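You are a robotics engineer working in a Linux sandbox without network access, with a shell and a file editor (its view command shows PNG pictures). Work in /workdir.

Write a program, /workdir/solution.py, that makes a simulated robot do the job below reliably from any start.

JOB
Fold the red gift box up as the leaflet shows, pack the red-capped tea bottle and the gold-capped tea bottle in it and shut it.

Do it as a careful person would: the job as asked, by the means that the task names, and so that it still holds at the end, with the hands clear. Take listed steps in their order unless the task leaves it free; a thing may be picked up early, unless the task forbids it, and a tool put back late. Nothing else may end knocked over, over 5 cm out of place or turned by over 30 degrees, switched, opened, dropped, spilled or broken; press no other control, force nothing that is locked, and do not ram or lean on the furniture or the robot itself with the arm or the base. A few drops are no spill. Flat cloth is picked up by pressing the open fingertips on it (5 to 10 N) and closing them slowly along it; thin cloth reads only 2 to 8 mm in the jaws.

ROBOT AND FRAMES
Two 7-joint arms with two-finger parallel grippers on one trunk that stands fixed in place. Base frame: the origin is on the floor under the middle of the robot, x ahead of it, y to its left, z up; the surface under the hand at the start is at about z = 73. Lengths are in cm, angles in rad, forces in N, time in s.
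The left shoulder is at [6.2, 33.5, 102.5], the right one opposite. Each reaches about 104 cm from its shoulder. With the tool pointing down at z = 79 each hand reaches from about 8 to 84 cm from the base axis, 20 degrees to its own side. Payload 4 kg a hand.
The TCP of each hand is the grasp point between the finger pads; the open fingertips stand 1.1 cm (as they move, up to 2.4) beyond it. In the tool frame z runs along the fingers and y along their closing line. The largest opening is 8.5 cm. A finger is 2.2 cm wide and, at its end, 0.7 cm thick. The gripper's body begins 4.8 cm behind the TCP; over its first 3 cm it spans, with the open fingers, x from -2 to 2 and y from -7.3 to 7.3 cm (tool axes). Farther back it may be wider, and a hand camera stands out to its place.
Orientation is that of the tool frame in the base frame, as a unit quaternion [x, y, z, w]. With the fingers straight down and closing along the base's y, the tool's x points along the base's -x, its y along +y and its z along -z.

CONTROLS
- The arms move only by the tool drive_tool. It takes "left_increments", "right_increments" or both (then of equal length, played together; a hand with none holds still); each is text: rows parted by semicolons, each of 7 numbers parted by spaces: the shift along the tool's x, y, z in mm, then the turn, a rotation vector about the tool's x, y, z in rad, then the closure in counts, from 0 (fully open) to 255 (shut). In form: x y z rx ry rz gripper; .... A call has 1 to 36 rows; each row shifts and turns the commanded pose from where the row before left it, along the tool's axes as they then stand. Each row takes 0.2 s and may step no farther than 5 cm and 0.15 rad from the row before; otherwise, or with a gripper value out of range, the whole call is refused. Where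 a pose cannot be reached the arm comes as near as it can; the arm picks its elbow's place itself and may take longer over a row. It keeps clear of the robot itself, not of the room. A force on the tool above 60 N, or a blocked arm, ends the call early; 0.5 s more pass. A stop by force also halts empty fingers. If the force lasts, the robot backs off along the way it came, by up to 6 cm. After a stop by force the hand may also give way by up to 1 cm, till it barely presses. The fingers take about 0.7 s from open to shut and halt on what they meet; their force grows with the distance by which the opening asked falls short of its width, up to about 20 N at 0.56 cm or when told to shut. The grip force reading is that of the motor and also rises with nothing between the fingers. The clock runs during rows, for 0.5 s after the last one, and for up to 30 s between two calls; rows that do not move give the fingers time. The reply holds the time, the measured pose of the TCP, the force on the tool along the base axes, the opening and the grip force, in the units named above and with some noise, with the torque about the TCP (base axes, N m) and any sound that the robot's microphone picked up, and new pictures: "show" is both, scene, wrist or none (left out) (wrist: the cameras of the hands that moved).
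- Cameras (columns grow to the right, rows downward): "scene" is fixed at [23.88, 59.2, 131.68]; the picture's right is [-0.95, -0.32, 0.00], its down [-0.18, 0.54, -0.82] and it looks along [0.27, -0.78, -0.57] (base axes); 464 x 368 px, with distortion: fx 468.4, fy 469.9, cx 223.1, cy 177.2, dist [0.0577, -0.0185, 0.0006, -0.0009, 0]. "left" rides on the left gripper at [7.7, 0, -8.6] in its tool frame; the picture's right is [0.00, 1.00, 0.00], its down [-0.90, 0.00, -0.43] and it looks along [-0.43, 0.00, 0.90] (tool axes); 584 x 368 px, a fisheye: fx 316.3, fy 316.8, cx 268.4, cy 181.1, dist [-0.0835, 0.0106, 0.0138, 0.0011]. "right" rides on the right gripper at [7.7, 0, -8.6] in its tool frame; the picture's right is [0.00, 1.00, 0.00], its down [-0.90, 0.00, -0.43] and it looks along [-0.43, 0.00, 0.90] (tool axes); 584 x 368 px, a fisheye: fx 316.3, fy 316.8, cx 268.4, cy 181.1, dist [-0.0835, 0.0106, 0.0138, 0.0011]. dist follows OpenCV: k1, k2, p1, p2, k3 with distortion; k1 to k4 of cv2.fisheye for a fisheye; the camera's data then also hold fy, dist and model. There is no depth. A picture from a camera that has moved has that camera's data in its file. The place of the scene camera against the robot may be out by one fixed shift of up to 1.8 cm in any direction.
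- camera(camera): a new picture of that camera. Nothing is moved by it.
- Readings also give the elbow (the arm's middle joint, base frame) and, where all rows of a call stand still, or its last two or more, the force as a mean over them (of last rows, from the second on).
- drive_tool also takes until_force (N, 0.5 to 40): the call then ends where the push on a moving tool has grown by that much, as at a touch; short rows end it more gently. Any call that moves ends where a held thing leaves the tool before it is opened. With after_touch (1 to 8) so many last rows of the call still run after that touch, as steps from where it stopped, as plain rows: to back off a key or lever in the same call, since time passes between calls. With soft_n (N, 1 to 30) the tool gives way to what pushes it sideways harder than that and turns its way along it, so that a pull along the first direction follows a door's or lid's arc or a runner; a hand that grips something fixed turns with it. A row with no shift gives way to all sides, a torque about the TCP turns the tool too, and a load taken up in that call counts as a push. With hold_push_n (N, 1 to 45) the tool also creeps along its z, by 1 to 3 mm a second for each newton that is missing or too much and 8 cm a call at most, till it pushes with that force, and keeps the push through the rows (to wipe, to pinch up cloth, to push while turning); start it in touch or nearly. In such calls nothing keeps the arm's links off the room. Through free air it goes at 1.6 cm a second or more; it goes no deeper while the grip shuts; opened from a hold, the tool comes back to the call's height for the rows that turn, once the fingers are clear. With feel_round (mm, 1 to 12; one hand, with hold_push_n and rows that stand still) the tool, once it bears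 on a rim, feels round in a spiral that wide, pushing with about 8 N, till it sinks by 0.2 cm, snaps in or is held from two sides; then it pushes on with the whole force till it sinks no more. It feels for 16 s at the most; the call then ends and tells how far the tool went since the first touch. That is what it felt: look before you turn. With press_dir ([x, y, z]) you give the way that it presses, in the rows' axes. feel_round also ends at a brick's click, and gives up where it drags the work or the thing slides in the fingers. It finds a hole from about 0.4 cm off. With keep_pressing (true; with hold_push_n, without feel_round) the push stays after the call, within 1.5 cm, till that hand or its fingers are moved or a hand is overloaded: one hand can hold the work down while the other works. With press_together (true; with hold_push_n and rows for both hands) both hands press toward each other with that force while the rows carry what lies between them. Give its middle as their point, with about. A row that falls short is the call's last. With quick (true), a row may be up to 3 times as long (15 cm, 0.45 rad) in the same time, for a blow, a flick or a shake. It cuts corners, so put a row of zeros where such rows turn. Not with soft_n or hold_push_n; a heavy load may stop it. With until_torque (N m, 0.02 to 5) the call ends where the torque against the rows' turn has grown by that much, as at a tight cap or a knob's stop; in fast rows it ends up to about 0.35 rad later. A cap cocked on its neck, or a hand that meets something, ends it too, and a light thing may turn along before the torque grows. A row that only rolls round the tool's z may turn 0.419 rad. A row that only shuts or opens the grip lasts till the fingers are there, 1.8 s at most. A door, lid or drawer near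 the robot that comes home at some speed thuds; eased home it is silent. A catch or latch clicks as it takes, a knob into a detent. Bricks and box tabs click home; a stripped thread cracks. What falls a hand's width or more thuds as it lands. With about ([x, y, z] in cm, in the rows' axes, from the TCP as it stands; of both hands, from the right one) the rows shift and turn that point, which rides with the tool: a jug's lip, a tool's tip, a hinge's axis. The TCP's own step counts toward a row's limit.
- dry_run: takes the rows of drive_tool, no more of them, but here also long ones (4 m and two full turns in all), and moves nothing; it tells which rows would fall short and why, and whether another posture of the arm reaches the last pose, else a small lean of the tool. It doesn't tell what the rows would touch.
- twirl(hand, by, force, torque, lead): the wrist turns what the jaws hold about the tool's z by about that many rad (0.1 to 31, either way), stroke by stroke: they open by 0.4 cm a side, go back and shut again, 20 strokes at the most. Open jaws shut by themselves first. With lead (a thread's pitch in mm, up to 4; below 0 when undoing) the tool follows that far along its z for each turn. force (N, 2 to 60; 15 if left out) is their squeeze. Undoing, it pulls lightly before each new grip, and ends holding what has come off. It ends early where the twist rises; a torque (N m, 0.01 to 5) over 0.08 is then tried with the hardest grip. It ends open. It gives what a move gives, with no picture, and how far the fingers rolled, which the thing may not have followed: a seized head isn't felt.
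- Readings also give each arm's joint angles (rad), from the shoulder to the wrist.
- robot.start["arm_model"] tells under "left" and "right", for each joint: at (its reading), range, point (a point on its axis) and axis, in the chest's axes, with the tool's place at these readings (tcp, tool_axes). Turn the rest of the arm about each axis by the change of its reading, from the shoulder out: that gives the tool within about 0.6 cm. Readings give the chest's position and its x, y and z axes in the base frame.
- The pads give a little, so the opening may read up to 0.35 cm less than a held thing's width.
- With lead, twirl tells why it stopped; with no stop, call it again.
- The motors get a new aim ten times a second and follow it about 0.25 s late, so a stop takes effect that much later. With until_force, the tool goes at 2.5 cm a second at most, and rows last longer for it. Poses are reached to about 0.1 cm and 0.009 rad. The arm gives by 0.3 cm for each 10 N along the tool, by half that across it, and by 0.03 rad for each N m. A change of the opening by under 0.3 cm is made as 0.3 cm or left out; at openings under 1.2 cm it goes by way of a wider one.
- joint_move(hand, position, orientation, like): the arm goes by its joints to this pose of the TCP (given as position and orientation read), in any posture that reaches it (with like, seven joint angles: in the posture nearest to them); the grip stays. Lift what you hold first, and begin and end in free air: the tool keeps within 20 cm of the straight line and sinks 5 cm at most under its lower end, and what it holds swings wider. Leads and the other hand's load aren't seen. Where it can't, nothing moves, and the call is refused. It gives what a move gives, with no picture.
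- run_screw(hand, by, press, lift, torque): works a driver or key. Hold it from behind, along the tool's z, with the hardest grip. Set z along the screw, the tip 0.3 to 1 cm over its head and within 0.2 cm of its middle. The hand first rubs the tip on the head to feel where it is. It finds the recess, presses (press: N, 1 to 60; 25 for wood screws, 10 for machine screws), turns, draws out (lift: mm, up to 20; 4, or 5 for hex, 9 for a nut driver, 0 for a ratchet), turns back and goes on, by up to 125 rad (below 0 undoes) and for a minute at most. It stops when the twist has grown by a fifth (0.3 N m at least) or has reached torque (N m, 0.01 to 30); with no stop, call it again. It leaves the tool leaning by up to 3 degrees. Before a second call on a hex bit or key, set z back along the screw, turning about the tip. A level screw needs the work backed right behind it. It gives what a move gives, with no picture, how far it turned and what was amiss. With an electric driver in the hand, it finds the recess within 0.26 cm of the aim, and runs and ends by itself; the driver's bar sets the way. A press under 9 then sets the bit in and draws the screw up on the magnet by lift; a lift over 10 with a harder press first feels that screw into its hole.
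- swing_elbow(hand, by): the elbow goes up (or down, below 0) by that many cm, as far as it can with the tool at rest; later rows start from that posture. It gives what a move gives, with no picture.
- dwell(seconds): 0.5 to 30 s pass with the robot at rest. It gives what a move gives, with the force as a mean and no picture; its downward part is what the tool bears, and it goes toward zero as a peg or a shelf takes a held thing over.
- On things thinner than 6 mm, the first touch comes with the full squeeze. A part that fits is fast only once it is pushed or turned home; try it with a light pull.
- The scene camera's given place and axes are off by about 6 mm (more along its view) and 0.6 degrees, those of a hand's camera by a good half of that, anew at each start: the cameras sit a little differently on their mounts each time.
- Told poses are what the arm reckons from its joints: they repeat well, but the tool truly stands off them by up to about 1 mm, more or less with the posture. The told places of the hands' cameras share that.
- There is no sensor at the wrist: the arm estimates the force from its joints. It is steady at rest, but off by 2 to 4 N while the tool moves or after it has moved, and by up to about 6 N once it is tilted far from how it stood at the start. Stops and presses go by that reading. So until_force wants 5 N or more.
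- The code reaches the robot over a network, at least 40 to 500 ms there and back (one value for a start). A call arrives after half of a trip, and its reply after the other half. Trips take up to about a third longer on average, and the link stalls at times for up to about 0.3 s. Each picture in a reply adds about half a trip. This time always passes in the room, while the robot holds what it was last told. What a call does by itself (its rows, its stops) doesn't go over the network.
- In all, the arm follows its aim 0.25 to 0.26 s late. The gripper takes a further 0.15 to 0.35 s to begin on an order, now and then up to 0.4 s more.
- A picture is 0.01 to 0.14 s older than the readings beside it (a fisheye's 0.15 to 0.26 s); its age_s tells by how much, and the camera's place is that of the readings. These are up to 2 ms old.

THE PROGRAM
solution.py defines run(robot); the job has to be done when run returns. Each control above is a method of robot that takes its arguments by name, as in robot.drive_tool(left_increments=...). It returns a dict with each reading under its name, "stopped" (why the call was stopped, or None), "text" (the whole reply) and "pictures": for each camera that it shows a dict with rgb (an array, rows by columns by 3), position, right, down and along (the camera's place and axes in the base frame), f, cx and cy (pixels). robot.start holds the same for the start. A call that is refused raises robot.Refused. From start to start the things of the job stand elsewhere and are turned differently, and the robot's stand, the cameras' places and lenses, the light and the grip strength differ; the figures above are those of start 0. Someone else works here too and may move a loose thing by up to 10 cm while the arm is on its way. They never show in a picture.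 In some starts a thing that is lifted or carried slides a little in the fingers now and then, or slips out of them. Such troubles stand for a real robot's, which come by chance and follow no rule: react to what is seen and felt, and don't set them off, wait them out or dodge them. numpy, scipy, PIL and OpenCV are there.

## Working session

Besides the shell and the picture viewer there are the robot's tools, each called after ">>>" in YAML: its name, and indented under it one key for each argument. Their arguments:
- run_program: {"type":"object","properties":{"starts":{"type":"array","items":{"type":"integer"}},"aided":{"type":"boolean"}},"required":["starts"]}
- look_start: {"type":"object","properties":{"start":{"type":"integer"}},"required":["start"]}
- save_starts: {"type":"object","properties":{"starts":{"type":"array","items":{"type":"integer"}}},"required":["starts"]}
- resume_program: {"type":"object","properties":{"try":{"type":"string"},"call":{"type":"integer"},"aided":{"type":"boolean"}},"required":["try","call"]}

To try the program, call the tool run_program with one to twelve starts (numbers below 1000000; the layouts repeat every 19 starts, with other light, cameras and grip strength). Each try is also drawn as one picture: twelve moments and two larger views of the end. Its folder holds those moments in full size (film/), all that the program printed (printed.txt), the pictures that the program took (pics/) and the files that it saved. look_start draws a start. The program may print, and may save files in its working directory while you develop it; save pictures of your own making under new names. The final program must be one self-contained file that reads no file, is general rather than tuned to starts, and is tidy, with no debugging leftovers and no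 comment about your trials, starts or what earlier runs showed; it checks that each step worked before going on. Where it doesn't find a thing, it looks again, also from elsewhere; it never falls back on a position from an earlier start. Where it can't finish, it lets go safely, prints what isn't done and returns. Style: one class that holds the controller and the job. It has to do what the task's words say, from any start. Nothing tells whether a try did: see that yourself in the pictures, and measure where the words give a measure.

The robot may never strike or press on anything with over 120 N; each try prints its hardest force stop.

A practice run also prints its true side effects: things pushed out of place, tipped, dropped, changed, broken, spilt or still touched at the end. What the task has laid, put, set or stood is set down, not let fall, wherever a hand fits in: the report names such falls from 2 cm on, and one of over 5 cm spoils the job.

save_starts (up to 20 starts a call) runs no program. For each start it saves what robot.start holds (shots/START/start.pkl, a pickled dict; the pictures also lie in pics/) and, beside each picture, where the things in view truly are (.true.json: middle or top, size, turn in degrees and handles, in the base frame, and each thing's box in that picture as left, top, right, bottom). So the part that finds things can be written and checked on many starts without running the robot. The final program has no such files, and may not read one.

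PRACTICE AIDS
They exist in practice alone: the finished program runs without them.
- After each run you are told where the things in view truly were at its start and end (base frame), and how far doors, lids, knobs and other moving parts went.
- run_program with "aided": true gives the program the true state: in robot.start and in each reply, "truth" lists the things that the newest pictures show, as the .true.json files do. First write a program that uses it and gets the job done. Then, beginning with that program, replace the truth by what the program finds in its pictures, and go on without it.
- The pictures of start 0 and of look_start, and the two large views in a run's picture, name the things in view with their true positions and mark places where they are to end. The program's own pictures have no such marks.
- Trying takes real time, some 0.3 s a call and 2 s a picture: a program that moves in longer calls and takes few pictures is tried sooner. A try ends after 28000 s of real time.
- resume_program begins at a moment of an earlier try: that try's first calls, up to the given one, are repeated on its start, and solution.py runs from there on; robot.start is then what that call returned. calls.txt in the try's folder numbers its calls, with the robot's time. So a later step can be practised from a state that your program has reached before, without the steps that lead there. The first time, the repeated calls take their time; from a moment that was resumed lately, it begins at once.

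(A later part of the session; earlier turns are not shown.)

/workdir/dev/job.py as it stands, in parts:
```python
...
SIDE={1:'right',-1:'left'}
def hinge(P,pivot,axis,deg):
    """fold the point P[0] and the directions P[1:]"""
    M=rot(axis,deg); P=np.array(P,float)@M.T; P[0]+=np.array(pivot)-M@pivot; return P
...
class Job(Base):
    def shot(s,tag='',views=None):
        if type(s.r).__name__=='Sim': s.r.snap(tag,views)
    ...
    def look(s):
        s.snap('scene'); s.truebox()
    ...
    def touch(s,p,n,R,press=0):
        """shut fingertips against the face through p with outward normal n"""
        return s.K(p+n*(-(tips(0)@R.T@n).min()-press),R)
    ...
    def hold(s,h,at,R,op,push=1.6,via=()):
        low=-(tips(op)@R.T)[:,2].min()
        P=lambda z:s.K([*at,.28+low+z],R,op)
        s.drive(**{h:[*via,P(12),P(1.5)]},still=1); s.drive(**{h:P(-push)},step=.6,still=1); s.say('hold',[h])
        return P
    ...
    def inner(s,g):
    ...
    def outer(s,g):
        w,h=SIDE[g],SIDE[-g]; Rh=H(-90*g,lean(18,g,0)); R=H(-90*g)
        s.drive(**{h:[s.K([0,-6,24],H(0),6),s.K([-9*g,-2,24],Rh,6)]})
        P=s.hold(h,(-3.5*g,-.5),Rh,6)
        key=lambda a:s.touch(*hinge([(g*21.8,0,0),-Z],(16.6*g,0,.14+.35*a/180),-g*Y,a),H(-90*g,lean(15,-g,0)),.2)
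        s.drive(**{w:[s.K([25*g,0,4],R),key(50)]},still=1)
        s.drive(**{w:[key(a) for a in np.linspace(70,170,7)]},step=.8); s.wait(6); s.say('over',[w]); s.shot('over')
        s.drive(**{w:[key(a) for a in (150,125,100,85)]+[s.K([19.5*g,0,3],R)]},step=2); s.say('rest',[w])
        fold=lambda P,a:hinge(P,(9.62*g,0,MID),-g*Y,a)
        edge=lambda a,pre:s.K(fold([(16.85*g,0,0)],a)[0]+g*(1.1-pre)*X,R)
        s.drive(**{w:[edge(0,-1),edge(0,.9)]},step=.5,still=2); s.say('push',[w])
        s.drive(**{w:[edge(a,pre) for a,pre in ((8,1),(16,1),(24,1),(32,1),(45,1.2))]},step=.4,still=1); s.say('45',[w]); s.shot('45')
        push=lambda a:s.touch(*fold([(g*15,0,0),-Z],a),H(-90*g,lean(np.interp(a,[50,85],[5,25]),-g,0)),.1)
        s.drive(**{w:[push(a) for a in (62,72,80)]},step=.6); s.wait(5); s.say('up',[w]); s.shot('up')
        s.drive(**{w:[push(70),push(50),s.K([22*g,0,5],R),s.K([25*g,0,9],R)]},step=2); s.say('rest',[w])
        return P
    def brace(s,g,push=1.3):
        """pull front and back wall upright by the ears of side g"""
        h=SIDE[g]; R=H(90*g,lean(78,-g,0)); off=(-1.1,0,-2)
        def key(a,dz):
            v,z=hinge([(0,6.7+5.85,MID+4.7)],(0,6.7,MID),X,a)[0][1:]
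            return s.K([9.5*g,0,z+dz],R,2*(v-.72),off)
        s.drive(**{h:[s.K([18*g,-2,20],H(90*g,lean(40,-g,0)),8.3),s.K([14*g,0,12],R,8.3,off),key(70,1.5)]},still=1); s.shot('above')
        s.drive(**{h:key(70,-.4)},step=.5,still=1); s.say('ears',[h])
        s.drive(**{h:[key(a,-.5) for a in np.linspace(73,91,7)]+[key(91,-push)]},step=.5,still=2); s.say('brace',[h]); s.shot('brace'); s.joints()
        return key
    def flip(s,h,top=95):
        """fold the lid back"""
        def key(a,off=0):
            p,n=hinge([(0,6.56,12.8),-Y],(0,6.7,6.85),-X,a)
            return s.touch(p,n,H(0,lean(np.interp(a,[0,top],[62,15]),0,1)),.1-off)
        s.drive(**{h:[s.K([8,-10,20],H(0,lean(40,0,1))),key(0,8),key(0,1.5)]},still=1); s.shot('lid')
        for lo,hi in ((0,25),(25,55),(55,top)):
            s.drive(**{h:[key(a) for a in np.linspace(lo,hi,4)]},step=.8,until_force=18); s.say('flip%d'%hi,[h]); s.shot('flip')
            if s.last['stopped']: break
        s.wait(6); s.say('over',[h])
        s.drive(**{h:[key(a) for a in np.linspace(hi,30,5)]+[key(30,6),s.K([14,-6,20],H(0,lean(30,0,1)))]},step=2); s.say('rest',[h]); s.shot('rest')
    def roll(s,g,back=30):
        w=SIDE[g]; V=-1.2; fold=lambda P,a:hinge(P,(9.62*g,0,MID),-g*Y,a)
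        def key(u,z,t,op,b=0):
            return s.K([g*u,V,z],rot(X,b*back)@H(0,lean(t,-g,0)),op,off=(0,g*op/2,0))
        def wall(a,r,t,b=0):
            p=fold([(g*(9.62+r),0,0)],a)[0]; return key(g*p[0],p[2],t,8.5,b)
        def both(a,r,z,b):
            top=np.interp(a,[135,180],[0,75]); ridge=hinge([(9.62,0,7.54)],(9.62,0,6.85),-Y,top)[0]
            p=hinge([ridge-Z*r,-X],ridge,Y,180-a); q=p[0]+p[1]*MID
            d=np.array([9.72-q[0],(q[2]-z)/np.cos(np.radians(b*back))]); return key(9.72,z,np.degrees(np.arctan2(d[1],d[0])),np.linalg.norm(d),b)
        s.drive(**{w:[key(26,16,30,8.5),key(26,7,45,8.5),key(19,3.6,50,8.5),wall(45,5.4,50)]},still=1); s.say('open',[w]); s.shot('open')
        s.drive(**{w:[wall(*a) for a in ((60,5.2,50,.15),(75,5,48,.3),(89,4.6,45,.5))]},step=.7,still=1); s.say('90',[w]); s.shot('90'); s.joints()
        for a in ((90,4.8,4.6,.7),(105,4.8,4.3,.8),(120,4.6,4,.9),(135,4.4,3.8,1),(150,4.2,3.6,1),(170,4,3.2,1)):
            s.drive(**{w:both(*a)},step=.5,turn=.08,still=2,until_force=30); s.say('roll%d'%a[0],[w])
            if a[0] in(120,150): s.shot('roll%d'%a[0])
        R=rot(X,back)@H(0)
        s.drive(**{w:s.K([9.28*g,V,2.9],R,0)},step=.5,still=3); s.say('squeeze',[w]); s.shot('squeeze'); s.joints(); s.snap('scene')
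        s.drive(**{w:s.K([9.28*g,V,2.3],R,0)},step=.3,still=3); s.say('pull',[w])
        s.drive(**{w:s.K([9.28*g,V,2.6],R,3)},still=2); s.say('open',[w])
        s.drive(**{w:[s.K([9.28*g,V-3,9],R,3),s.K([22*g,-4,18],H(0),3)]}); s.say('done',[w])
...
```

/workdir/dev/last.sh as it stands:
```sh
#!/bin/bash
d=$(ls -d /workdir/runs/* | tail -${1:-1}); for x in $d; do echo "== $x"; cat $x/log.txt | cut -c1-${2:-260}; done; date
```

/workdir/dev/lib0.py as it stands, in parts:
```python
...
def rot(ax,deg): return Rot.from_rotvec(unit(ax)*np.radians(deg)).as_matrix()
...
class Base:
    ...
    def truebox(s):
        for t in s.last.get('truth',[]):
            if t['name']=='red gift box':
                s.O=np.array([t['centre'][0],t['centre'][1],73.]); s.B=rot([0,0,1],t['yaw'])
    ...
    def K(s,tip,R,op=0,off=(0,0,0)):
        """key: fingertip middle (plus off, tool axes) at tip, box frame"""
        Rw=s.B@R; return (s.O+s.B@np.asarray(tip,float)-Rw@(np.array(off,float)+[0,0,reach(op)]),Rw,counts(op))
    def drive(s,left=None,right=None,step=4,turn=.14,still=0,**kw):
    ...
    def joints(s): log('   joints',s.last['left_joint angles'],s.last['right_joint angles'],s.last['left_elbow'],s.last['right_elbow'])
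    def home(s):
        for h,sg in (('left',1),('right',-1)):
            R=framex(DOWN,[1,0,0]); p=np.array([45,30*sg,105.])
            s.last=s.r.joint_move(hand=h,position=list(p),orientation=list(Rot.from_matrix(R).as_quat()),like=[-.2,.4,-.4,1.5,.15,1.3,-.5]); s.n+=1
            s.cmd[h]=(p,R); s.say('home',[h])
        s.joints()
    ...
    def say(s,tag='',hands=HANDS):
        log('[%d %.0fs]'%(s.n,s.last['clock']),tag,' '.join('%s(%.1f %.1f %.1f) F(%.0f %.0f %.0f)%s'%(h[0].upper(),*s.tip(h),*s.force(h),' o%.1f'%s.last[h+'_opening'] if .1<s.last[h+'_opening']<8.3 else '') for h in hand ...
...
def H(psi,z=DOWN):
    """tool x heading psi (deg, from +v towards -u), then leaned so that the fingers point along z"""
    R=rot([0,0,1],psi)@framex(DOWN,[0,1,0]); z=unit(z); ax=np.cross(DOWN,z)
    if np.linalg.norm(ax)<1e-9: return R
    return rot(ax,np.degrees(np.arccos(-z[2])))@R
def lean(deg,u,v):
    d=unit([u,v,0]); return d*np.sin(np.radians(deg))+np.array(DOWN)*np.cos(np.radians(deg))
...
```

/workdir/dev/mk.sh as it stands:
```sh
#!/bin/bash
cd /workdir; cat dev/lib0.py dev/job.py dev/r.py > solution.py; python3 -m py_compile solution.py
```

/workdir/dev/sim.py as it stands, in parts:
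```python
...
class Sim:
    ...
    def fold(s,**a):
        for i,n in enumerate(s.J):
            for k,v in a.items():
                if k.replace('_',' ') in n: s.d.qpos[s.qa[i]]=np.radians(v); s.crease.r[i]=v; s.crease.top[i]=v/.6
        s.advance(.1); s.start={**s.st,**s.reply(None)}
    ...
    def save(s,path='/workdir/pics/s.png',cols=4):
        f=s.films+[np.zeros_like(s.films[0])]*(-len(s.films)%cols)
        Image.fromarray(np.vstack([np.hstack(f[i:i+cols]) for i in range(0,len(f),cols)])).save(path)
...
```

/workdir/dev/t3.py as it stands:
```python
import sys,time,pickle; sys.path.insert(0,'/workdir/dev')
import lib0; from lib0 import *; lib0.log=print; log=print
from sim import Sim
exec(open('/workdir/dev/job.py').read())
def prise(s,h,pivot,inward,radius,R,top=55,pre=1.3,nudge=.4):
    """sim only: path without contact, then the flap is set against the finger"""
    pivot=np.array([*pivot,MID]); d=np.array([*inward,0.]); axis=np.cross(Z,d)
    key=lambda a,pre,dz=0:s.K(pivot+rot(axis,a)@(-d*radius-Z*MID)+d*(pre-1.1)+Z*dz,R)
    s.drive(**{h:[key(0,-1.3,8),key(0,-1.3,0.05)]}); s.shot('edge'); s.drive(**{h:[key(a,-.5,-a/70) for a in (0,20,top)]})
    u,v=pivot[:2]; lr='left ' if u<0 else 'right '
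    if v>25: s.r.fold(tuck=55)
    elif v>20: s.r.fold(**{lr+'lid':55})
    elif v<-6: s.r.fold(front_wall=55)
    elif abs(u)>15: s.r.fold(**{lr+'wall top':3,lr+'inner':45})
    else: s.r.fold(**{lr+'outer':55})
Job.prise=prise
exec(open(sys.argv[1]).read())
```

>>> resume_program:
  try: "030_start5"
  call: 199
  aided: true

```text
start 5: the program ran to its end; ended at 556 s after 17 calls; force stops 0; side effects: gift box left front ear is still touched; gift box left back ear is still touched; picture: runs/035_start5/film.png
truly, at the start (base frame, cm): red gift box middle [44.6, -0.3, 73.1], turned -62.0 degrees; red-capped tea bottle middle [37.5, 29.9, 80.3], turned -120.0 degrees; red gift box inside top [45.0, -0.1, 73.3], turned -62.0 degrees; gold-capped tea bottle middle [44.8, -33.6, 80.3], turned 114.0 degrees; gold bottle cap middle [44.8, -33.6, 87.2], turned 114.0 degrees; red bottle cap middle [37.5, 29.9, 87.2], turned -120.0 degrees; red gift box right inner wall middle [54.2, -18.2, 73.1], turned to 0.0 degrees (shut 90.0, open 0.0); red gift box right wall top middle [52.5, -15.0, 73.1], turned to 0.0 degrees (shut 90.0, open 0.0); red gift box left back ear middle [47.5, 15.2, 73.1], turned to 0.0 degrees (shut 90.0, open 0.0); red gift box left lid wing middle [57.0, 18.9, 73.1], turned to 0.0 degrees (shut 90.0, open 0.0); red gift box right outer wall middle [50.8, -11.8, 73.1], turned to 0.0 degrees (shut 90.0, open 0.0); red gift box right front ear middle [41.7, -15.9, 73.1], turned to -0.0 degrees (shut 90.0, open 0.0); red gift box back wall middle [53.5, 4.4, 73.1], turned to -0.0 degrees (shut 90.0, open 0.0); red gift box lid middle [62.2, 9.1, 73.1], turned to -0.0 degrees (shut 90.0, open 0.0); red gift box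 left outer wall middle [38.4, 11.1, 73.1], turned to 0.0 degrees (shut 90.0, open 0.0); red gift box left wall top middle [36.7, 14.4, 73.1], turned to 0.0 degrees (shut 90.0, open 0.0)
truly, at the end (base frame, cm): red gift box middle [50.3, 0.0, 73.2], turned -89.0 degrees; red-capped tea bottle middle [60.1, 43.1, 80.3], turned -120.0 degrees; red gift box inside top [50.7, 0.0, 73.3], turned -89.0 degrees; gold-capped tea bottle middle [59.9, -43.1, 80.3], turned 114.0 degrees; red gift box left front ear middle [46.6, 9.4, 76.3], turned to 86.8 degrees (shut 90.0, open 0.0); red gift box left back ear middle [54.1, 9.6, 76.5], turned to 85.4 degrees (shut 90.0, open 0.0); red gift box left outer wall middle [50.1, 13.0, 73.2], turned to 0.5 degrees (shut 90.0, open 0.0); red gift box left wall top middle [50.1, 16.7, 73.2], turned to -0.0 degrees (shut 90.0, open 0.0); red gift box front wall middle [43.7, -0.1, 76.5], turned to 91.2 degrees (shut 90.0, open 0.0); red gift box back wall middle [57.2, 0.1, 76.5], turned to 86.6 degrees (shut 90.0, open 0.0); red gift box left inner wall middle [50.0, 20.3, 73.2], turned to -0.0 degrees (shut 90.0, open 0.0); red gift box left lid wing middle [61.5, 8.5, 85.6], turned to 92.7 degrees (shut 90.0, open 0.0); red gift box lid middle [62.9, 0.2, 83.4], turned to -53.3 degrees (shut 90.0, open 0.0); red gift box right inner wall middle [50.5, -9.0, 76.5], turned to 86.8 degrees (shut 90.0, open 0.0); red gift box right wall top middle [50.5, -9.3, 79.8], turned to 92.6 degrees (shut 90.0, open 0.0); red gift box right outer wall middle [50.5, -9.7, 76.5], turned to 89.6 degrees (shut 90.0, open 0.0)
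truly, parts that move: red gift box right inner wall turns from 90 (shut) to 0 (open) degrees: 0 at the start, 0 to 124.9 on the way, 86.8 at the end; red gift box right wall top turns from 90 (shut) to 0 (open) degrees: 0 at the start, 0 to 93.7 on the way, 92.6 at the end; red gift box left back ear turns from 90 (shut) to 0 (open) degrees: 0 at the start, 0 to 86.5 on the way, 85.4 at the end; red gift box left lid wing turns from 90 (shut) to 0 (open) degrees: 0 at the start, 0 to 92.7 on the way, 92.7 at the end; red gift box right outer wall turns from 90 (shut) to 0 (open) degrees: 0 at the start, 0 to 90.5 on the way, 89.6 at the end; red gift box right front ear turns from 90 (shut) to 0 (open) degrees: -0 at the start, -0 to 90.1 on the way, 89.6 at the end; red gift box back wall turns from 90 (shut) to 0 (open) degrees: -0 at the start, -0 to 86.6 on the way, 86.6 at the end; red gift box lid turns from 90 (shut) to 0 (open) degrees: -0 at the start, -53.3 to -0 on the way, -53.3 at the end
```

```bash
/workdir/dev/last.sh
```

```text
== /workdir/runs/035_start5
[2 532s] start R(9.3 0.4 2.7) F(-0 0 2) o3.0 | @50.3,0.0,-89 Lbear=86 Lfear=88 Rbear=90 Rfear=90 Rin=120 Rout=90 Rtop=47 bwall=86 fwall=91
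[3 533s] 1.6 R(9.2 0.4 2.6) F(-1 -0 1) o1.7 | Rin=125
[4 535s] out R(9.4 0.5 2.6) F(-4 -0 0) o1.7 | Lout=0.5 Rtop=50
[5 536s] out R(9.6 0.5 2.4) F(-4 -1 4) o1.7 | Rin=123 Rtop=54
[6 538s] press1.6 R(9.7 0.5 2.3) F(-5 -2 12) o1.7 | Rin=121 Rtop=57
[7 539s] press1.2 R(9.7 0.5 2.2) F(-3 -3 20) o1.7 | Rin=119 Rtop=59
[8 540s] press0.8 R(9.6 0.5 2.1) F(-3 -4 26) o1.6 | Rin=110 Rtop=69
[9 542s] press0.4 R(9.6 0.4 2.0) F(-2 -8 34) o1.6 | Rin=109 Rtop=70
[10 543s] press0.0 R(9.6 0.4 2.0) F(-1 -9 41) o1.6 | Rin=108 Rtop=71
   ! heard: click, click
[11 545s] press-0.4 R(9.6 0.4 1.8) F(-1 -10 46) o1.6 | Lfear=87 Rin=89 Rtop=92
[12 546s] press-0.8 R(9.5 0.4 1.7) F(1 -11 54) o1.6 | Lbear=85
[13 551s] held R(9.5 0.5 1.7) F(1 -11 53) o1.6 | @50.4,0.0,-89 Rin=87 Rtop=94
[14 552s] up R(9.5 0.5 2.6) F(1 0 1) o1.6 | @50.3,0.0,-89
[15 553s] open R(9.3 0.5 2.7) F(1 0 2) o3.0 | Rtop=93
[17 555s] end L(-7.0 -0.1 6.4) F(1 -2 26) o2.2 R(22.1 -4.1 18.1) F(1 3 1) o3.0 | Lwing=93 lid=-53
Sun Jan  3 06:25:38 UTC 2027
```

```bash
cd /workdir && for i in 021 022 023 026; do echo == $i; cut -c1-150 runs/${i}_start5/log.txt | grep -v joints; done
```

```text
== 021
[1 9s] home L tip[-26.57  14.63  30.93] F[ 0.4 -1.9  0.1] o8.5 | box[44.6, -0.3, 73.1] -62.0 t0
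[2 18s] home R tip[ 26.43 -13.58  30.91] F[1.7 1.8 1.1] o8.5 | box[44.6, -0.3, 73.1] -62.0 t0
[5 24s] hold L tip[-0.01  1.51  0.71] F[-5.5 -3.6 21.8] o8.6 | box[44.6, -0.3, 73.1] -62.0 t0
[7 30s] push L tip[0.12 1.81 0.68] F[-2.  -0.2 18.6] o8.6 R tip[  5.1  -14.01  -0.04] F[ 1.2 -9.3  7.2] o0.0 | box[45.0, -0.3, 73.1] -61.0 t0
[8 31s] nudge R tip[  5.13 -14.01   0.18] F[ 1.1 -7.4 -0.4] o0.0 | box[45.0, -0.3, 73.1] -61.0 t0 fwall=2.0
[9 32s] off R tip[  5.03 -15.42   0.4 ] F[0.5 1.1 0.9] o0.0 | box[45.1, -0.3, 73.1] -61.0 t0 fwall=1.0
[10 34s] push R tip[  5.05 -13.99  -0.03] F[  1.  -13.8   9.7] o0.0 | box[45.1, -0.3, 73.1] -61.0 t0 fwall=1.0
[11 36s] lift13 R tip[  5.16 -13.51   1.35] F[-0.1 -8.1 -1.2] o0.0 | box[45.3, -0.2, 73.1] -60.0 t0 fwall=13
[12 38s] lift27 R tip[  5.14 -13.     2.92] F[ 1.  -7.7 -0.5] o0.0 | box[45.3, -0.2, 73.1] -60.0 t0 fwall=27
[13 40s] lift55 R tip[  5.08 -10.74   5.54] F[ 0.6 -6.8  3.1] o0.0 | box[45.3, -0.2, 73.1] -60.0 t0 fwall=57
[15 50s] over R tip[ 5.02 -3.79  4.19] F[-0.2 -2.6  1.3] o0.0 | box[45.3, -0.2, 73.1] -60.0 t0 fwall=129
[17 57s] front done L tip[-26.45  14.54  29.56] F[ 0.1 -2.2  0. ] o0.0 R tip[ 11.05 -12.89  20.01] F[-0.2 -0.1  0.6] o0.0 | box[45.2, -0.2, 73.2] -60.
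[20 63s] grip R tip[ 5.03 -6.93  3.15] F[-0.1  1.1  2.9] o0.3 | box[45.4, -0.1, 73.2] -60.0 t0 fwall=82
[21 65s] moved R tip[ 4.99 -6.96  3.14] F[0.5 1.1 1.2] o0.3 | box[45.1, 2.1, 73.2] -55.0 t0 fwall=82
[24 69s] free R tip[ 5.05 -9.03 16.03] F[0.7 0.6 0.5] o4.0 | box[45.1, 2.1, 73.2] -55.0 t0 fwall=75
[27 76s] hold R tip[14.04 -0.96  0.61] F[ 1.7 -3.  18.1] o0.0 | box[45.1, 2.1, 73.2] -55.0 t0 fwall=75
[29 80s] push L tip[ 1.66 33.56 -0.02] F[-2.2  5.9  1.2] o0.0 R tip[14.02 -0.96  0.61] F[ 1.9 -2.8 18.4] o0.0 | box[45.0, 2.0, 73.2] -54.0 t0 fwall=75
[30 82s] nudge L tip[ 1.68 33.54  0.95] F[-4.   6.5 -0.3] o0.0 | box[45.0, 2.0, 73.2] -54.0 t0 bwall=0.9 fwall=75 lid=1.6
[31 84s] off L tip[ 2.03 34.6   0.82] F[ 0.4 -1.5  1.3] o0.0 | box[45.0, 2.0, 73.2] -54.0 t0 fwall=75
[32 86s] push L tip[ 1.62 33.36 -0.  ] F[-3.5  9.4  1.7] o0.0 | box[44.8, 1.9, 73.2] -54.0 t0 fwall=75
[33 89s] lift15 L tip[ 1.76 32.45  6.73] F[-1.8  2.6 -0.2] o0.0 | Rout=0.8 box[44.8, 1.9, 73.3] -54.0 t1 bwall=7.4 fwall=75 lid=9.2 tuck flap=2.8
[34 91s] lift30 L tip[ 2.04 29.56 12.97] F[-0.8 -2.6  0.7] o0.0 | box[44.8, 1.9, 73.2] -54.0 t0 fwall=75
[35 95s] lift60 L tip[ 2.08 20.33 22.4 ] F[-1.2 -1.7  0. ] o0.0 | box[44.8, 1.9, 73.2] -54.0 t0 fwall=75
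[36 99s] 105 L tip[ 2.04  1.87 22.71] F[-0.4 -2.2 -0.7] o0.0 | box[44.8, 1.9, 73.2] -54.0 t0 fwall=75
[38 109s] over L tip[2.01 1.04 7.23] F[-0.7 -0.5 -0.1] o0.0 | box[44.8, 1.9, 73.2] -54.0 t0 fwall=75
[39 112s] back L tip[ 1.99 16.78 22.02] F[ 0.5 -2.6  0.6] o0.0 | box[44.8, 1.9, 73.2] -54.0 t0 fwall=75
[41 118s] back done L tip[-22.96  15.97  29.61] F[-0.4 -3.   0.2] o0.0 R tip[22.   -0.89 17.92] F[0.1 0.5 0.3] o0.0 | box[44.8, 1.9, 73.2] -54.0 t0 fw
[44 124s] grip R tip[ 5.03 -7.03  3.15] F[-0.2  0.4  1.5] o0.3 | box[44.9, 1.9, 73.2] -54.0 t0 fwall=82
[45 128s] moved R tip[ 5.03 -7.74  3.15] F[ 3.  -9.3  7. ] o0.8 | box[48.0, 1.5, 73.1] -77.0 t0 fwall=84
[48 131s] free R tip[ 4.72 -8.15 16.  ] F[-0.2  1.3  1. ] o4.0 | box[48.0, 1.5, 73.2] -77.0 t0 fwall=75
== 022
[4 76s] hold R(13.9 -1.1 0.6) F(1 -7 28) | @45.1,2.1,-55 fwall=75
[6 80s] push L(1.6 33.6 0.3) F(-2 7 1) | @45.0,2.0,-54 fwall=75 lid=0.6
[7 83s] lift15 L(1.6 32.4 7.1) F(-2 7 4) | @45.0,2.0,-54 bwall=6.6 fwall=75 lid=11 tuck=4.6
[8 85s] lift22 L(1.9 30.5 10.0) F(1 -3 1) | @45.0,2.0,-54 fwall=75
[9 86s] lift30 L(2.0 28.8 13.1) F(0 -1 0) | @45.0,2.0,-54 fwall=75
[10 89s] lift45 L(1.9 24.0 18.4) F(-0 -1 -0) | @45.0,2.0,-54 fwall=75
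[11 91s] lift60 L(1.9 17.9 22.5) F(-1 -3 2) | @45.0,2.0,-54 fwall=75
[12 95s] 105 L(1.9 1.9 22.8) F(0 -0 0) | @45.0,2.0,-54 fwall=75
[14 104s] over L(1.9 1.1 7.2) F(0 0 -0) | @45.0,2.0,-54 fwall=75
[15 108s] back L(1.9 16.9 22.0) F(-1 -1 -1) | @45.0,2.0,-54 fwall=75
[17 113s] back done L(-23.0 16.0 29.7) F(-0 -2 1) R(21.9 -1.0 17.9) F(1 1 1) | @45.0,2.0,-54 fwall=75
[20 118s] grip R(4.9 -7.1 3.1) F(-1 -0 2) o0.3 | @45.0,2.0,-54 fwall=82
[21 122s] moved R(4.9 -7.9 3.1) F(3 -10 6) o0.7 | @47.9,1.4,-78 fwall=84
[24 125s] free R(4.7 -8.1 16.0) F(1 1 -1) o4.0 | @47.9,1.4,-78 fwall=75
== 023
[3 62s] cap L(-30.0 8.5 12.7) F(-1 -2 2) o4.0 | @45.2,-0.2,-60 fwall=75
[4 66s] carried L(-30.2 34.6 13.5) F(-0 -2 -2) o4.0 | @45.2,-0.2,-60 fwall=75
[10 76s] cap R(28.7 -17.2 12.7) F(-0 2 2) o4.0 | @45.2,-0.2,-60 fwall=75
[11 80s] carried R(44.5 -8.7 13.5) F(-0 -0 -3) o4.0 | @45.2,-0.2,-60
[18 93s] grip R(4.9 -7.1 3.2) F(-0 1 3) o0.3 | @45.3,-0.2,-60 fwall=82
[19 97s] moved R(4.9 -7.1 3.2) F(1 4 4) o0.3 | @38.1,6.0,-90 fwall=82
[22 99s] free R(4.9 -9.1 16.1) F(-0 2 -0) o4.0 | @38.1,6.0,-90 fwall=75
[25 107s] hold R(2.3 18.3 0.7) F(5 -6 25) | @38.1,6.0,-90 fwall=75
[28 113s] nudge L(-4.5 33.4 0.9) F(0 8 0) | @38.0,5.8,-89 tuck=8.0
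[29 115s] off L(-4.2 34.7 0.6) F(1 -2 2) | @38.0,5.8,-89 tuck=0.5
[30 118s] push L(-4.6 33.2 0.3) F(-1 11 -0) | @37.8,5.5,-88 tuck=3.4
[31 121s] lift27 L(-4.6 32.3 3.2) F(-3 7 2) | @37.8,5.5,-88 tuck=32
[32 124s] lift55 L(-4.5 30.2 5.3) F(-2 4 3) | @37.8,5.5,-88 tuck=60
[34 135s] over L(-4.1 21.9 1.0) F(2 -0 6) | @37.8,5.5,-88 fwall=75 tuck=172
[35 138s] rest L(-4.2 31.5 14.1) F(0 -1 -1) | @37.8,5.5,-88 tuck=102
   ! stopped in row 4 (right hand): the held thing left the tool; the commanded pose is now the measured one
[40 147s] hold R(2.1 18.4 0.6) F(6 -3 23) o7.3 | @37.8,5.5,-88 tuck=100
[43 152s] nudge L(-15.4 21.5 0.3) F(-10 -0 2) | @37.8,5.5,-88 Lwing=3.3 tuck=100
[44 154s] off L(-16.2 21.4 0.4) F(0 -3 2) | @37.8,5.5,-88 Lwing=1.1 tuck=100
[45 156s] push L(-15.3 21.6 -0.0) F(-14 -2 2) | @37.8,5.6,-88 Lwing=1.1 tuck=100
[46 159s] lift27 L(-14.6 21.6 2.8) F(-12 -0 5) | @37.9,5.6,-88 Lwing=30 tuck=100
[47 162s] lift55 L(-11.9 21.5 4.7) F(-0 -1 0) | @37.9,5.6,-88 Lwing=67 tuck=100
[49 172s] over L(-4.6 21.5 1.8) F(0 -2 1) | @37.9,5.6,-88 Lwing=158 tuck=100
[50 175s] rest L(-13.1 21.5 14.1) F(1 -0 2) | @37.9,5.6,-88 Lwing=93 tuck=100
   ! stopped in row 3 (right hand): the held thing left the tool; the commanded pose is now the measured one
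[55 186s] hold L(-2.0 18.5 0.7) F(-3 -4 27) o7.3 | @37.9,5.6,-88 Lwing=93 fwall=75 tuck=100
[58 192s] nudge R(15.5 21.5 0.2) F(13 2 1) | @37.9,5.5,-88 Lwing=93 Rwing=2.3 tuck=100
[59 193s] off R(16.2 21.4 0.4) F(0 1 1) | @37.9,5.5,-88 Lwing=93 Rwing=1.2 tuck=100
[60 195s] push R(15.4 21.6 -0.0) F(17 -1 6) | @37.9,5.5,-88 Lwing=93 Rwing=1.1 tuck=100
[61 198s] lift27 R(14.7 21.6 2.7) F(15 -1 6) | @38.0,5.5,-88 Lwing=93 Rwing=29 tuck=100
[62 201s] lift55 R(11.8 21.4 4.7) F(3 -0 1) | @38.0,5.5,-88 Lwing=93 Rwing=69 tuck=100
[64 212s] over R(4.7 21.5 1.7) F(1 0 2) | @38.0,5.5,-88 Lwing=93 Rwing=159 tuck=100
[65 215s] rest R(13.2 21.5 14.0) F(1 0 1) | @38.0,5.5,-88 Lwing=93 Rwing=94 fwall=75 tuck=100
   ! stopped in row 3 (left hand): the held thing left the tool; the commanded pose is now the measured one
[70 224s] grip L(-2.0 26.1 2.7) F(-1 0 2) o0.3 | @38.0,5.6,-88 Lwing=93 Rwing=94 fwall=75 tuck=98
[72 228s] hold R(13.9 0.0 0.6) F(10 -4 39) | @37.9,5.7,-88 Lwing=93 Rtop=0.7 Rwing=94 fwall=75 tuck=98
[73 231s] lift L(-2.0 23.4 10.8) F(2 1 -1) o0.3 | @37.9,5.7,-88 Lwing=93 Rtop=0.8 Rwing=94 bwall=18 fwall=75 lid=11 tuck=87
[74 234s] lift L(-1.9 14.5 18.9) F(1 -1 -1) o0.3 | @37.9,5.7,-88 t1 Lwing=93 Rtop=0.9 Rwing=94 bwall=53 fwall=75 lid=9.6 tuck=78
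[78 242s] let go L(-2.0 18.4 20.0) F(0 -1 -0) o4.0 | @37.9,5.8,-88 Lwing=93 Rtop=0.9 Rwing=94 bwall=22 fwall=75 tuck=91
[80 251s] 85 L(-2.0 9.3 17.0) F(1 -2 1) | @37.9,5.8,-88 Lwing=93 Rtop=0.9 Rwing=94 bwall=80 fwall=75 lid=8.9 tuck=102
[82 261s] over L(-2.0 0.7 7.0) F(1 -1 2) | @37.9,5.8,-88 Lbear=-0.5 Lwing=93 Rbear=-0.5 Rtop=0.9 Rwing=94 bwall=135 fwall=71 lid=4.6 tuck=102
[83 264s] back L(-2.0 16.9 14.6) F(-1 -2 2) | @37.9,5.8,-88 Lbear=-0.5 Lwing=93 Rbear=-0.5 Rtop=0.9 Rwing=94 bwall=76 fwall=71 lid=1.4 tuck=102
[85 268s] back done L(-24.2 7.7 29.6) F(0 -1 2) R(22.0 -1.1 17.8) F(2 1 -1) | @37.9,5.7,-88 Lwing=93 Rbear=-0.5 Rtop=0.9 Rwing=94 bwall=76 fwall=71 li
[88 275s] grip R(4.9 -7.0 3.1) F(0 1 3) o0.3 | @38.0,5.6,-88 Lwing=93 Rbear=-0.5 Rtop=0.8 Rwing=94 bwall=74 fwall=82 lid=0.9
[89 279s] moved R(5.0 -7.1 3.1) F(1 -0 6) o0.3 | @50.0,-0.2,-90 Lwing=93 Rbear=-0.5 Rtop=0.8 Rwing=94 bwall=68 fwall=82
[92 282s] free R(4.7 -9.0 16.0) F(0 1 0) o4.0 | @50.0,-0.2,-90 Lwing=93 Rbear=-0.5 Rtop=0.8 Rwing=94 bwall=68 fwall=75 tuck=101
== 026
[4 342s] hold R(3.0 -0.5 0.5) F(5 -3 27) o6.3 | @50.1,-0.2,-90 Lbear=-0.5 Rbear=90 Rfear=89 Rtop=0.8 Rwing=94 bwall=66 fwall=69
[6 348s] 90 L(-10.4 2.7 3.8) F(0 -2 2) | Lbear=90 Lwing=93 bwall=74
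[8 358s] over L(-5.4 4.6 3.3) F(0 -2 2) | Lbear=148 bwall=66
[9 360s] rest L(-15.2 3.7 12.5) F(2 -2 1) | Lbear=87
[11 368s] 90 L(-10.3 -2.7 3.6) F(-2 -4 2) | Lfear=91 fwall=84
[13 377s] over L(-5.3 -4.4 3.1) F(1 -2 1) | Lfear=150 fwall=71
[14 380s] rest L(-15.2 -3.7 12.3) F(-0 -3 0) | Lfear=88
[17 382s] ears L(-15.2 -3.6 12.3) F(-0 -2 1) R(3.0 -0.5 14.6) F(1 0 1) o6.0 | tuck=101
[20 393s] ears L(-7.3 -0.1 7.8) F(1 -2 9) o7.1 | Lbear=88 bwall=67
[21 396s] brace L(-7.3 -0.0 6.3) F(0 -3 22) o2.1 | Lfear=87 bwall=89 fwall=92
[24 402s] flip25 R(-0.1 8.7 12.4) F(2 -3 1) | lid=-21
[25 405s] flip55 R(-0.1 11.5 10.4) F(1 -1 4) | lid=-53
[26 407s] flip95 R(-0.1 12.7 6.9) F(0 0 5) | lid=-93
[27 414s] over R(-0.1 12.7 6.9) F(0 1 4) | @50.2,-0.2,-90
[28 418s] rest R(14.0 -6.1 19.9) F(2 0 2) | lid=-58
[29 418s] end L(-7.3 -0.1 6.4) F(-0 -3 23) o2.1 R(14.0 -6.2 19.9) F(2 0 2) | 
```

```bash
cd /workdir && python3 - <<'E'
s=open('dev/job.py').read()
a=s.index("    def brace(s,g"); b=s.index("    def flip(s")
s=s[:a]+'''    def brace(s,g):
        """pull back and front wall upright by the ears of side g"""
        h=SIDE[g]; R=H(90*g,lean(78,-g,0)); off=(-1.1,0,-2)
        def key(back,front,dz=0,u=9.5):
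            d=np.subtract(back,front); m=np.add(back,front)/2
            return s.K([u*g,m[0],m[1]+dz],rot(X,np.degrees(np.arctan2(d[1],d[0])))@R,np.linalg.norm(d),off)
        path=[(5.4,7.4),(4.2,7.05),(2.9,6.45)]; free=lambda p:(p[0]-8.2,7.8)
        s.drive(**{h:[s.K([18*g,-2,20],H(90*g,lean(40,-g,0)),8.3),key(path[0],free(path[0]),4,14),key(path[0],free(path[0]),1.2)]},still=1); s.shot('above')
        s.drive(**{h:[key(p,free(p),-.45) for p in path]},step=.3,still=1); s.say('back',[h]); s.shot('back')
        s.drive(**{h:[key(path[-1],(-v,z),-.5) for v,z in [(5.3,7.4),(4.8,7.2),(4.2,7.05),(3.55,6.75),(2.9,6.45)] for _ in range(2)]+[key(path[-1],(-2.9,6.45),-1.3)]},step=.3,still=2); s.say('brace',[h]); s.shot('brace'); s.joints()
        return lambda:s.drive(**{h:[key(path[-1],(-2.9,6.45),3),s.K([18*g,-2,20],H(90*g,lean(40,-g,0)),5.8)]})
'''+s[b:]
s=s.replace("for a in (62,72,80)]","for a in (60,67,73)]").replace("[push(70),push(50),","[push(62),push(48),")
s=s.replace("P=s.hold(h,(-3.5*g,-.5),Rh,6)\n        key=lambda a:s.touch(*hinge([(g*21.8","P=s.hold(h,(-3.5*g,0),Rh,5)\n        key=lambda a:s.touch(*hinge([(g*21.8")
a=s.index("        R=rot(X,back)@H(0)\n        s.drive(**{w:s.K([9.28*g,V,2.9]")
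s=s[:a]+'''        s.latch(g)
    def astride(s,g,z,op,u=9.28): return s.K([u*g,.5,z],rot(X,38)@H(0),op)
    def latch(s,g):
        w=SIDE[g]; K=lambda *a:s.astride(g,*a); clicks=0
        s.drive(**{w:[K(3.4,2.4,8.7),K(2.8,1.6,9.2)]},step=.4,turn=.05,still=2); s.say('astride',[w])
        s.drive(**{w:[K(2.6,1.6,9.7),K(2.2,1.6,10.1)]},step=.3,still=1); s.say('out',[w])
        for z in (1,.4,0,-.3,-.6,-.85,-1.1):
            r=s.drive(**{w:K(z,1.6,10.2)},step=.3,still=3); s.say('press%.1f'%z,[w]); clicks+=r['text'].count('click')
            if clicks>1 or r['stopped']: break
        s.drive(**{w:K(2.8,1.6,9.4)}); s.drive(**{w:K(2.8,3)},still=2); s.say('open',[w])
        s.drive(**{w:[s.K([9.28*g,-4,9],rot(X,38)@H(0),3),s.K([20*g,-4,18],H(0),3)]}); s.say('done',[w])
    def sides(s):
        s.inner(1); P=s.outer(1); s.drive(left=[P(2),P(14)],right=s.K([20,-6,20],H(0))); s.look()
        off=s.brace(-1); s.flip('right'); s.roll(1); off(); s.look(); s.say('first side')
        s.inner(-1); P=s.outer(-1); s.drive(right=[P(2),P(14)],left=s.K([-20,-6,20],H(0))); s.look()
        R=H(-90,lean(20,-1,0)); P=lambda z:s.K([9.3,0,7+z],R)
        s.drive(right=[P(10),P(1.5)],still=1); s.drive(right=P(-1),step=.6,still=1); s.say('hold',['right'])
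        s.roll(-1); s.drive(right=[P(2),P(12)]); s.look(); s.say('second side')
'''
open('dev/job.py','w').write(s)
E
cat > dev/r.py <<'E'
def run(robot):
    j=Job(robot); j.look(); j.sides()
E
dev/mk.sh; cat > /tmp/a.py <<'E'
r=Sim(5,box=(50,0,-90),bottles=[(60,43),(60,-43)])
j=Job(r); j.truebox(); j.home()
r.fold(tuck=101,lid_wing=93); r.fold(back_wall=66,front_wall=70); r.fold(back_ear=88,front_ear=88)
j.look(); j.say('start')
r.views=[(-90,5,(0,0,7),30),(-40,30,(-4,0,7),40)]
off=j.brace(-1); r.save()
E
python3 dev/t3.py /tmp/a.py
```

```text
[1 0s] home L(-30.0 -5.0 30.9) F(0 0 0) | @50.0,0.0,-90
[2 1s] home R(30.0 -5.0 30.9) F(0 0 0) | 
   joints [-0.3, 0.24, -0.48, 1.6, 0.11, 1.33, -0.19] [-0.3, 0.24, -0.48, 1.6, 0.11, 1.33, -0.19] [15, 37, 143] [15, -37, 143]
[3 1s] start L(-30.0 -5.0 30.9) F(0 0 0) R(30.0 -5.0 30.9) F(0 0 0) | Lbear=88 Lfear=88 Lwing=93 Rbear=88 Rfear=88 Rwing=93 bwall=66 fwall=70 tuck=101
[5 9s] back L(-7.4 -1.1 7.7) F(-1 -2 14) | Lbear=81 bwall=91 lid=-2.2
[6 14s] brace L(-7.3 -0.0 6.9) F(2 -2 39) o5.7 | Lfear=84 Lout=0.4 Lwing=96 bwall=93 fwall=93 lid=-1.1
   joints [-0.79, 1.66, -1.08, 1.74, -0.16, 0.58, 2.11] [-0.3, 0.24, -0.48, 1.6, 0.11, 1.33, -0.19] [35, 63, 99] [15, -37, 143]
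```

View /workdir/pics/s.png

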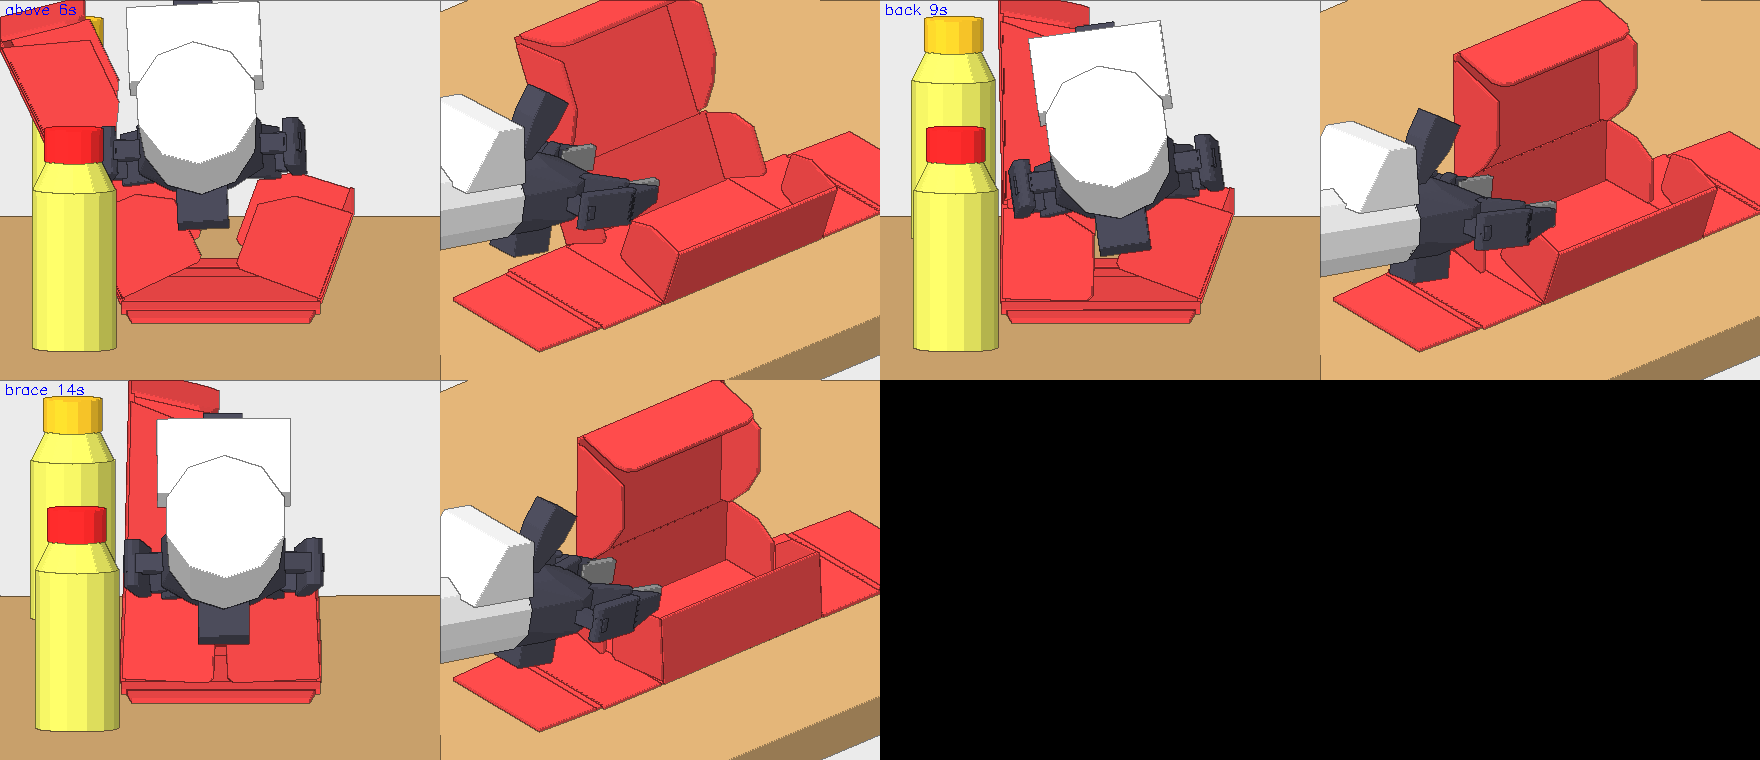

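>>> resume_program:
  try: "026_start5"
  call: 142
  aided: true

```text
start 5: the program ran to its end; ended at 678 s after 116 calls; force stops 1, the hardest at 62 N; side effects: none; picture: runs/036_start5/film.png
truly, at the start (base frame, cm): red gift box middle [44.6, -0.3, 73.1], turned -62.0 degrees; red-capped tea bottle middle [37.5, 29.9, 80.3], turned -120.0 degrees; red gift box inside top [45.0, -0.1, 73.3], turned -62.0 degrees; gold-capped tea bottle middle [44.8, -33.6, 80.3], turned 114.0 degrees; gold bottle cap middle [44.8, -33.6, 87.2], turned 114.0 degrees; red bottle cap middle [37.5, 29.9, 87.2], turned -120.0 degrees; red gift box right inner wall middle [54.2, -18.2, 73.1], turned to 0.0 degrees (shut 90.0, open 0.0); red gift box right wall top middle [52.5, -15.0, 73.1], turned to 0.0 degrees (shut 90.0, open 0.0); red gift box left back ear middle [47.5, 15.2, 73.1], turned to 0.0 degrees (shut 90.0, open 0.0); red gift box left lid wing middle [57.0, 18.9, 73.1], turned to 0.0 degrees (shut 90.0, open 0.0); red gift box right outer wall middle [50.8, -11.8, 73.1], turned to 0.0 degrees (shut 90.0, open 0.0); red gift box right front ear middle [41.7, -15.9, 73.1], turned to -0.0 degrees (shut 90.0, open 0.0); red gift box back wall middle [53.5, 4.4, 73.1], turned to -0.0 degrees (shut 90.0, open 0.0); red gift box lid middle [62.2, 9.1, 73.1], turned to -0.0 degrees (shut 90.0, open 0.0); red gift box left outer wall middle [38.4, 11.1, 73.1], turned to 0.0 degrees (shut 90.0, open 0.0); red gift box left wall top middle [36.7, 14.4, 73.1], turned to 0.0 degrees (shut 90.0, open 0.0)
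truly, at the end (base frame, cm): red gift box middle [49.5, -0.1, 73.1], turned -87.0 degrees; red-capped tea bottle middle [60.1, 43.1, 80.3], turned -120.0 degrees; red gift box inside top [49.9, -0.1, 73.3], turned -87.0 degrees; gold-capped tea bottle middle [59.9, -43.1, 80.3], turned 114.0 degrees; red gift box right inner wall middle [50.2, -11.9, 79.5], turned to 83.4 degrees (shut 90.0, open 0.0); red gift box right wall top middle [50.4, -14.8, 77.9], turned to 32.9 degrees (shut 90.0, open 0.0); red gift box right back ear middle [55.1, -9.0, 77.2], turned to 90.7 degrees (shut 90.0, open 0.0); red gift box right front ear middle [45.5, -9.7, 77.0], turned to 88.9 degrees (shut 90.0, open 0.0); red gift box right lid wing middle [64.9, -7.5, 83.4], turned to 93.7 degrees (shut 90.0, open 0.0); red gift box right outer wall middle [50.2, -12.2, 75.4], turned to 41.1 degrees (shut 90.0, open 0.0); red gift box left front ear middle [44.4, 9.0, 77.0], turned to 87.9 degrees (shut 90.0, open 0.0); red gift box left inner wall middle [48.3, 20.2, 73.2], turned to -0.0 degrees (shut 90.0, open 0.0); red gift box left back ear middle [53.9, 9.7, 77.2], turned to 86.6 degrees (shut 90.0, open 0.0); red gift box left wall top middle [48.5, 16.6, 73.2], turned to 0.2 degrees (shut 90.0, open 0.0); red gift box left outer wall middle [48.7, 12.9, 73.2], turned to 0.2 degrees (shut 90.0, open 0.0); red gift box front wall middle [42.0, -0.6, 76.4], turned to 75.6 degrees (shut 90.0, open 0.0)
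truly, parts that move: red gift box right inner wall turns from 90 (shut) to 0 (open) degrees: 0 at the start, 0 to 154.6 on the way, 83.4 at the end; red gift box right wall top turns from 90 (shut) to 0 (open) degrees: 0 at the start, 0 to 65.9 on the way, 32.9 at the end; red gift box left back ear turns from 90 (shut) to 0 (open) degrees: 0 at the start, 0 to 87.2 on the way, 86.6 at the end; red gift box left lid wing turns from 90 (shut) to 0 (open) degrees: 0 at the start, 0 to 92.8 on the way, 92.7 at the end; red gift box right outer wall turns from 90 (shut) to 0 (open) degrees: 0 at the start, 0 to 90.5 on the way, 41.1 at the end; red gift box right front ear turns from 90 (shut) to 0 (open) degrees: -0 at the start, -0 to 90.2 on the way, 88.9 at the end; red gift box back wall turns from 90 (shut) to 0 (open) degrees: -0 at the start, -0 to 92 on the way, 77.8 at the end; red gift box lid turns from 90 (shut) to 0 (open) degrees: -0 at the start, -94.4 to 0.1 on the way, -55.8 at the end
```

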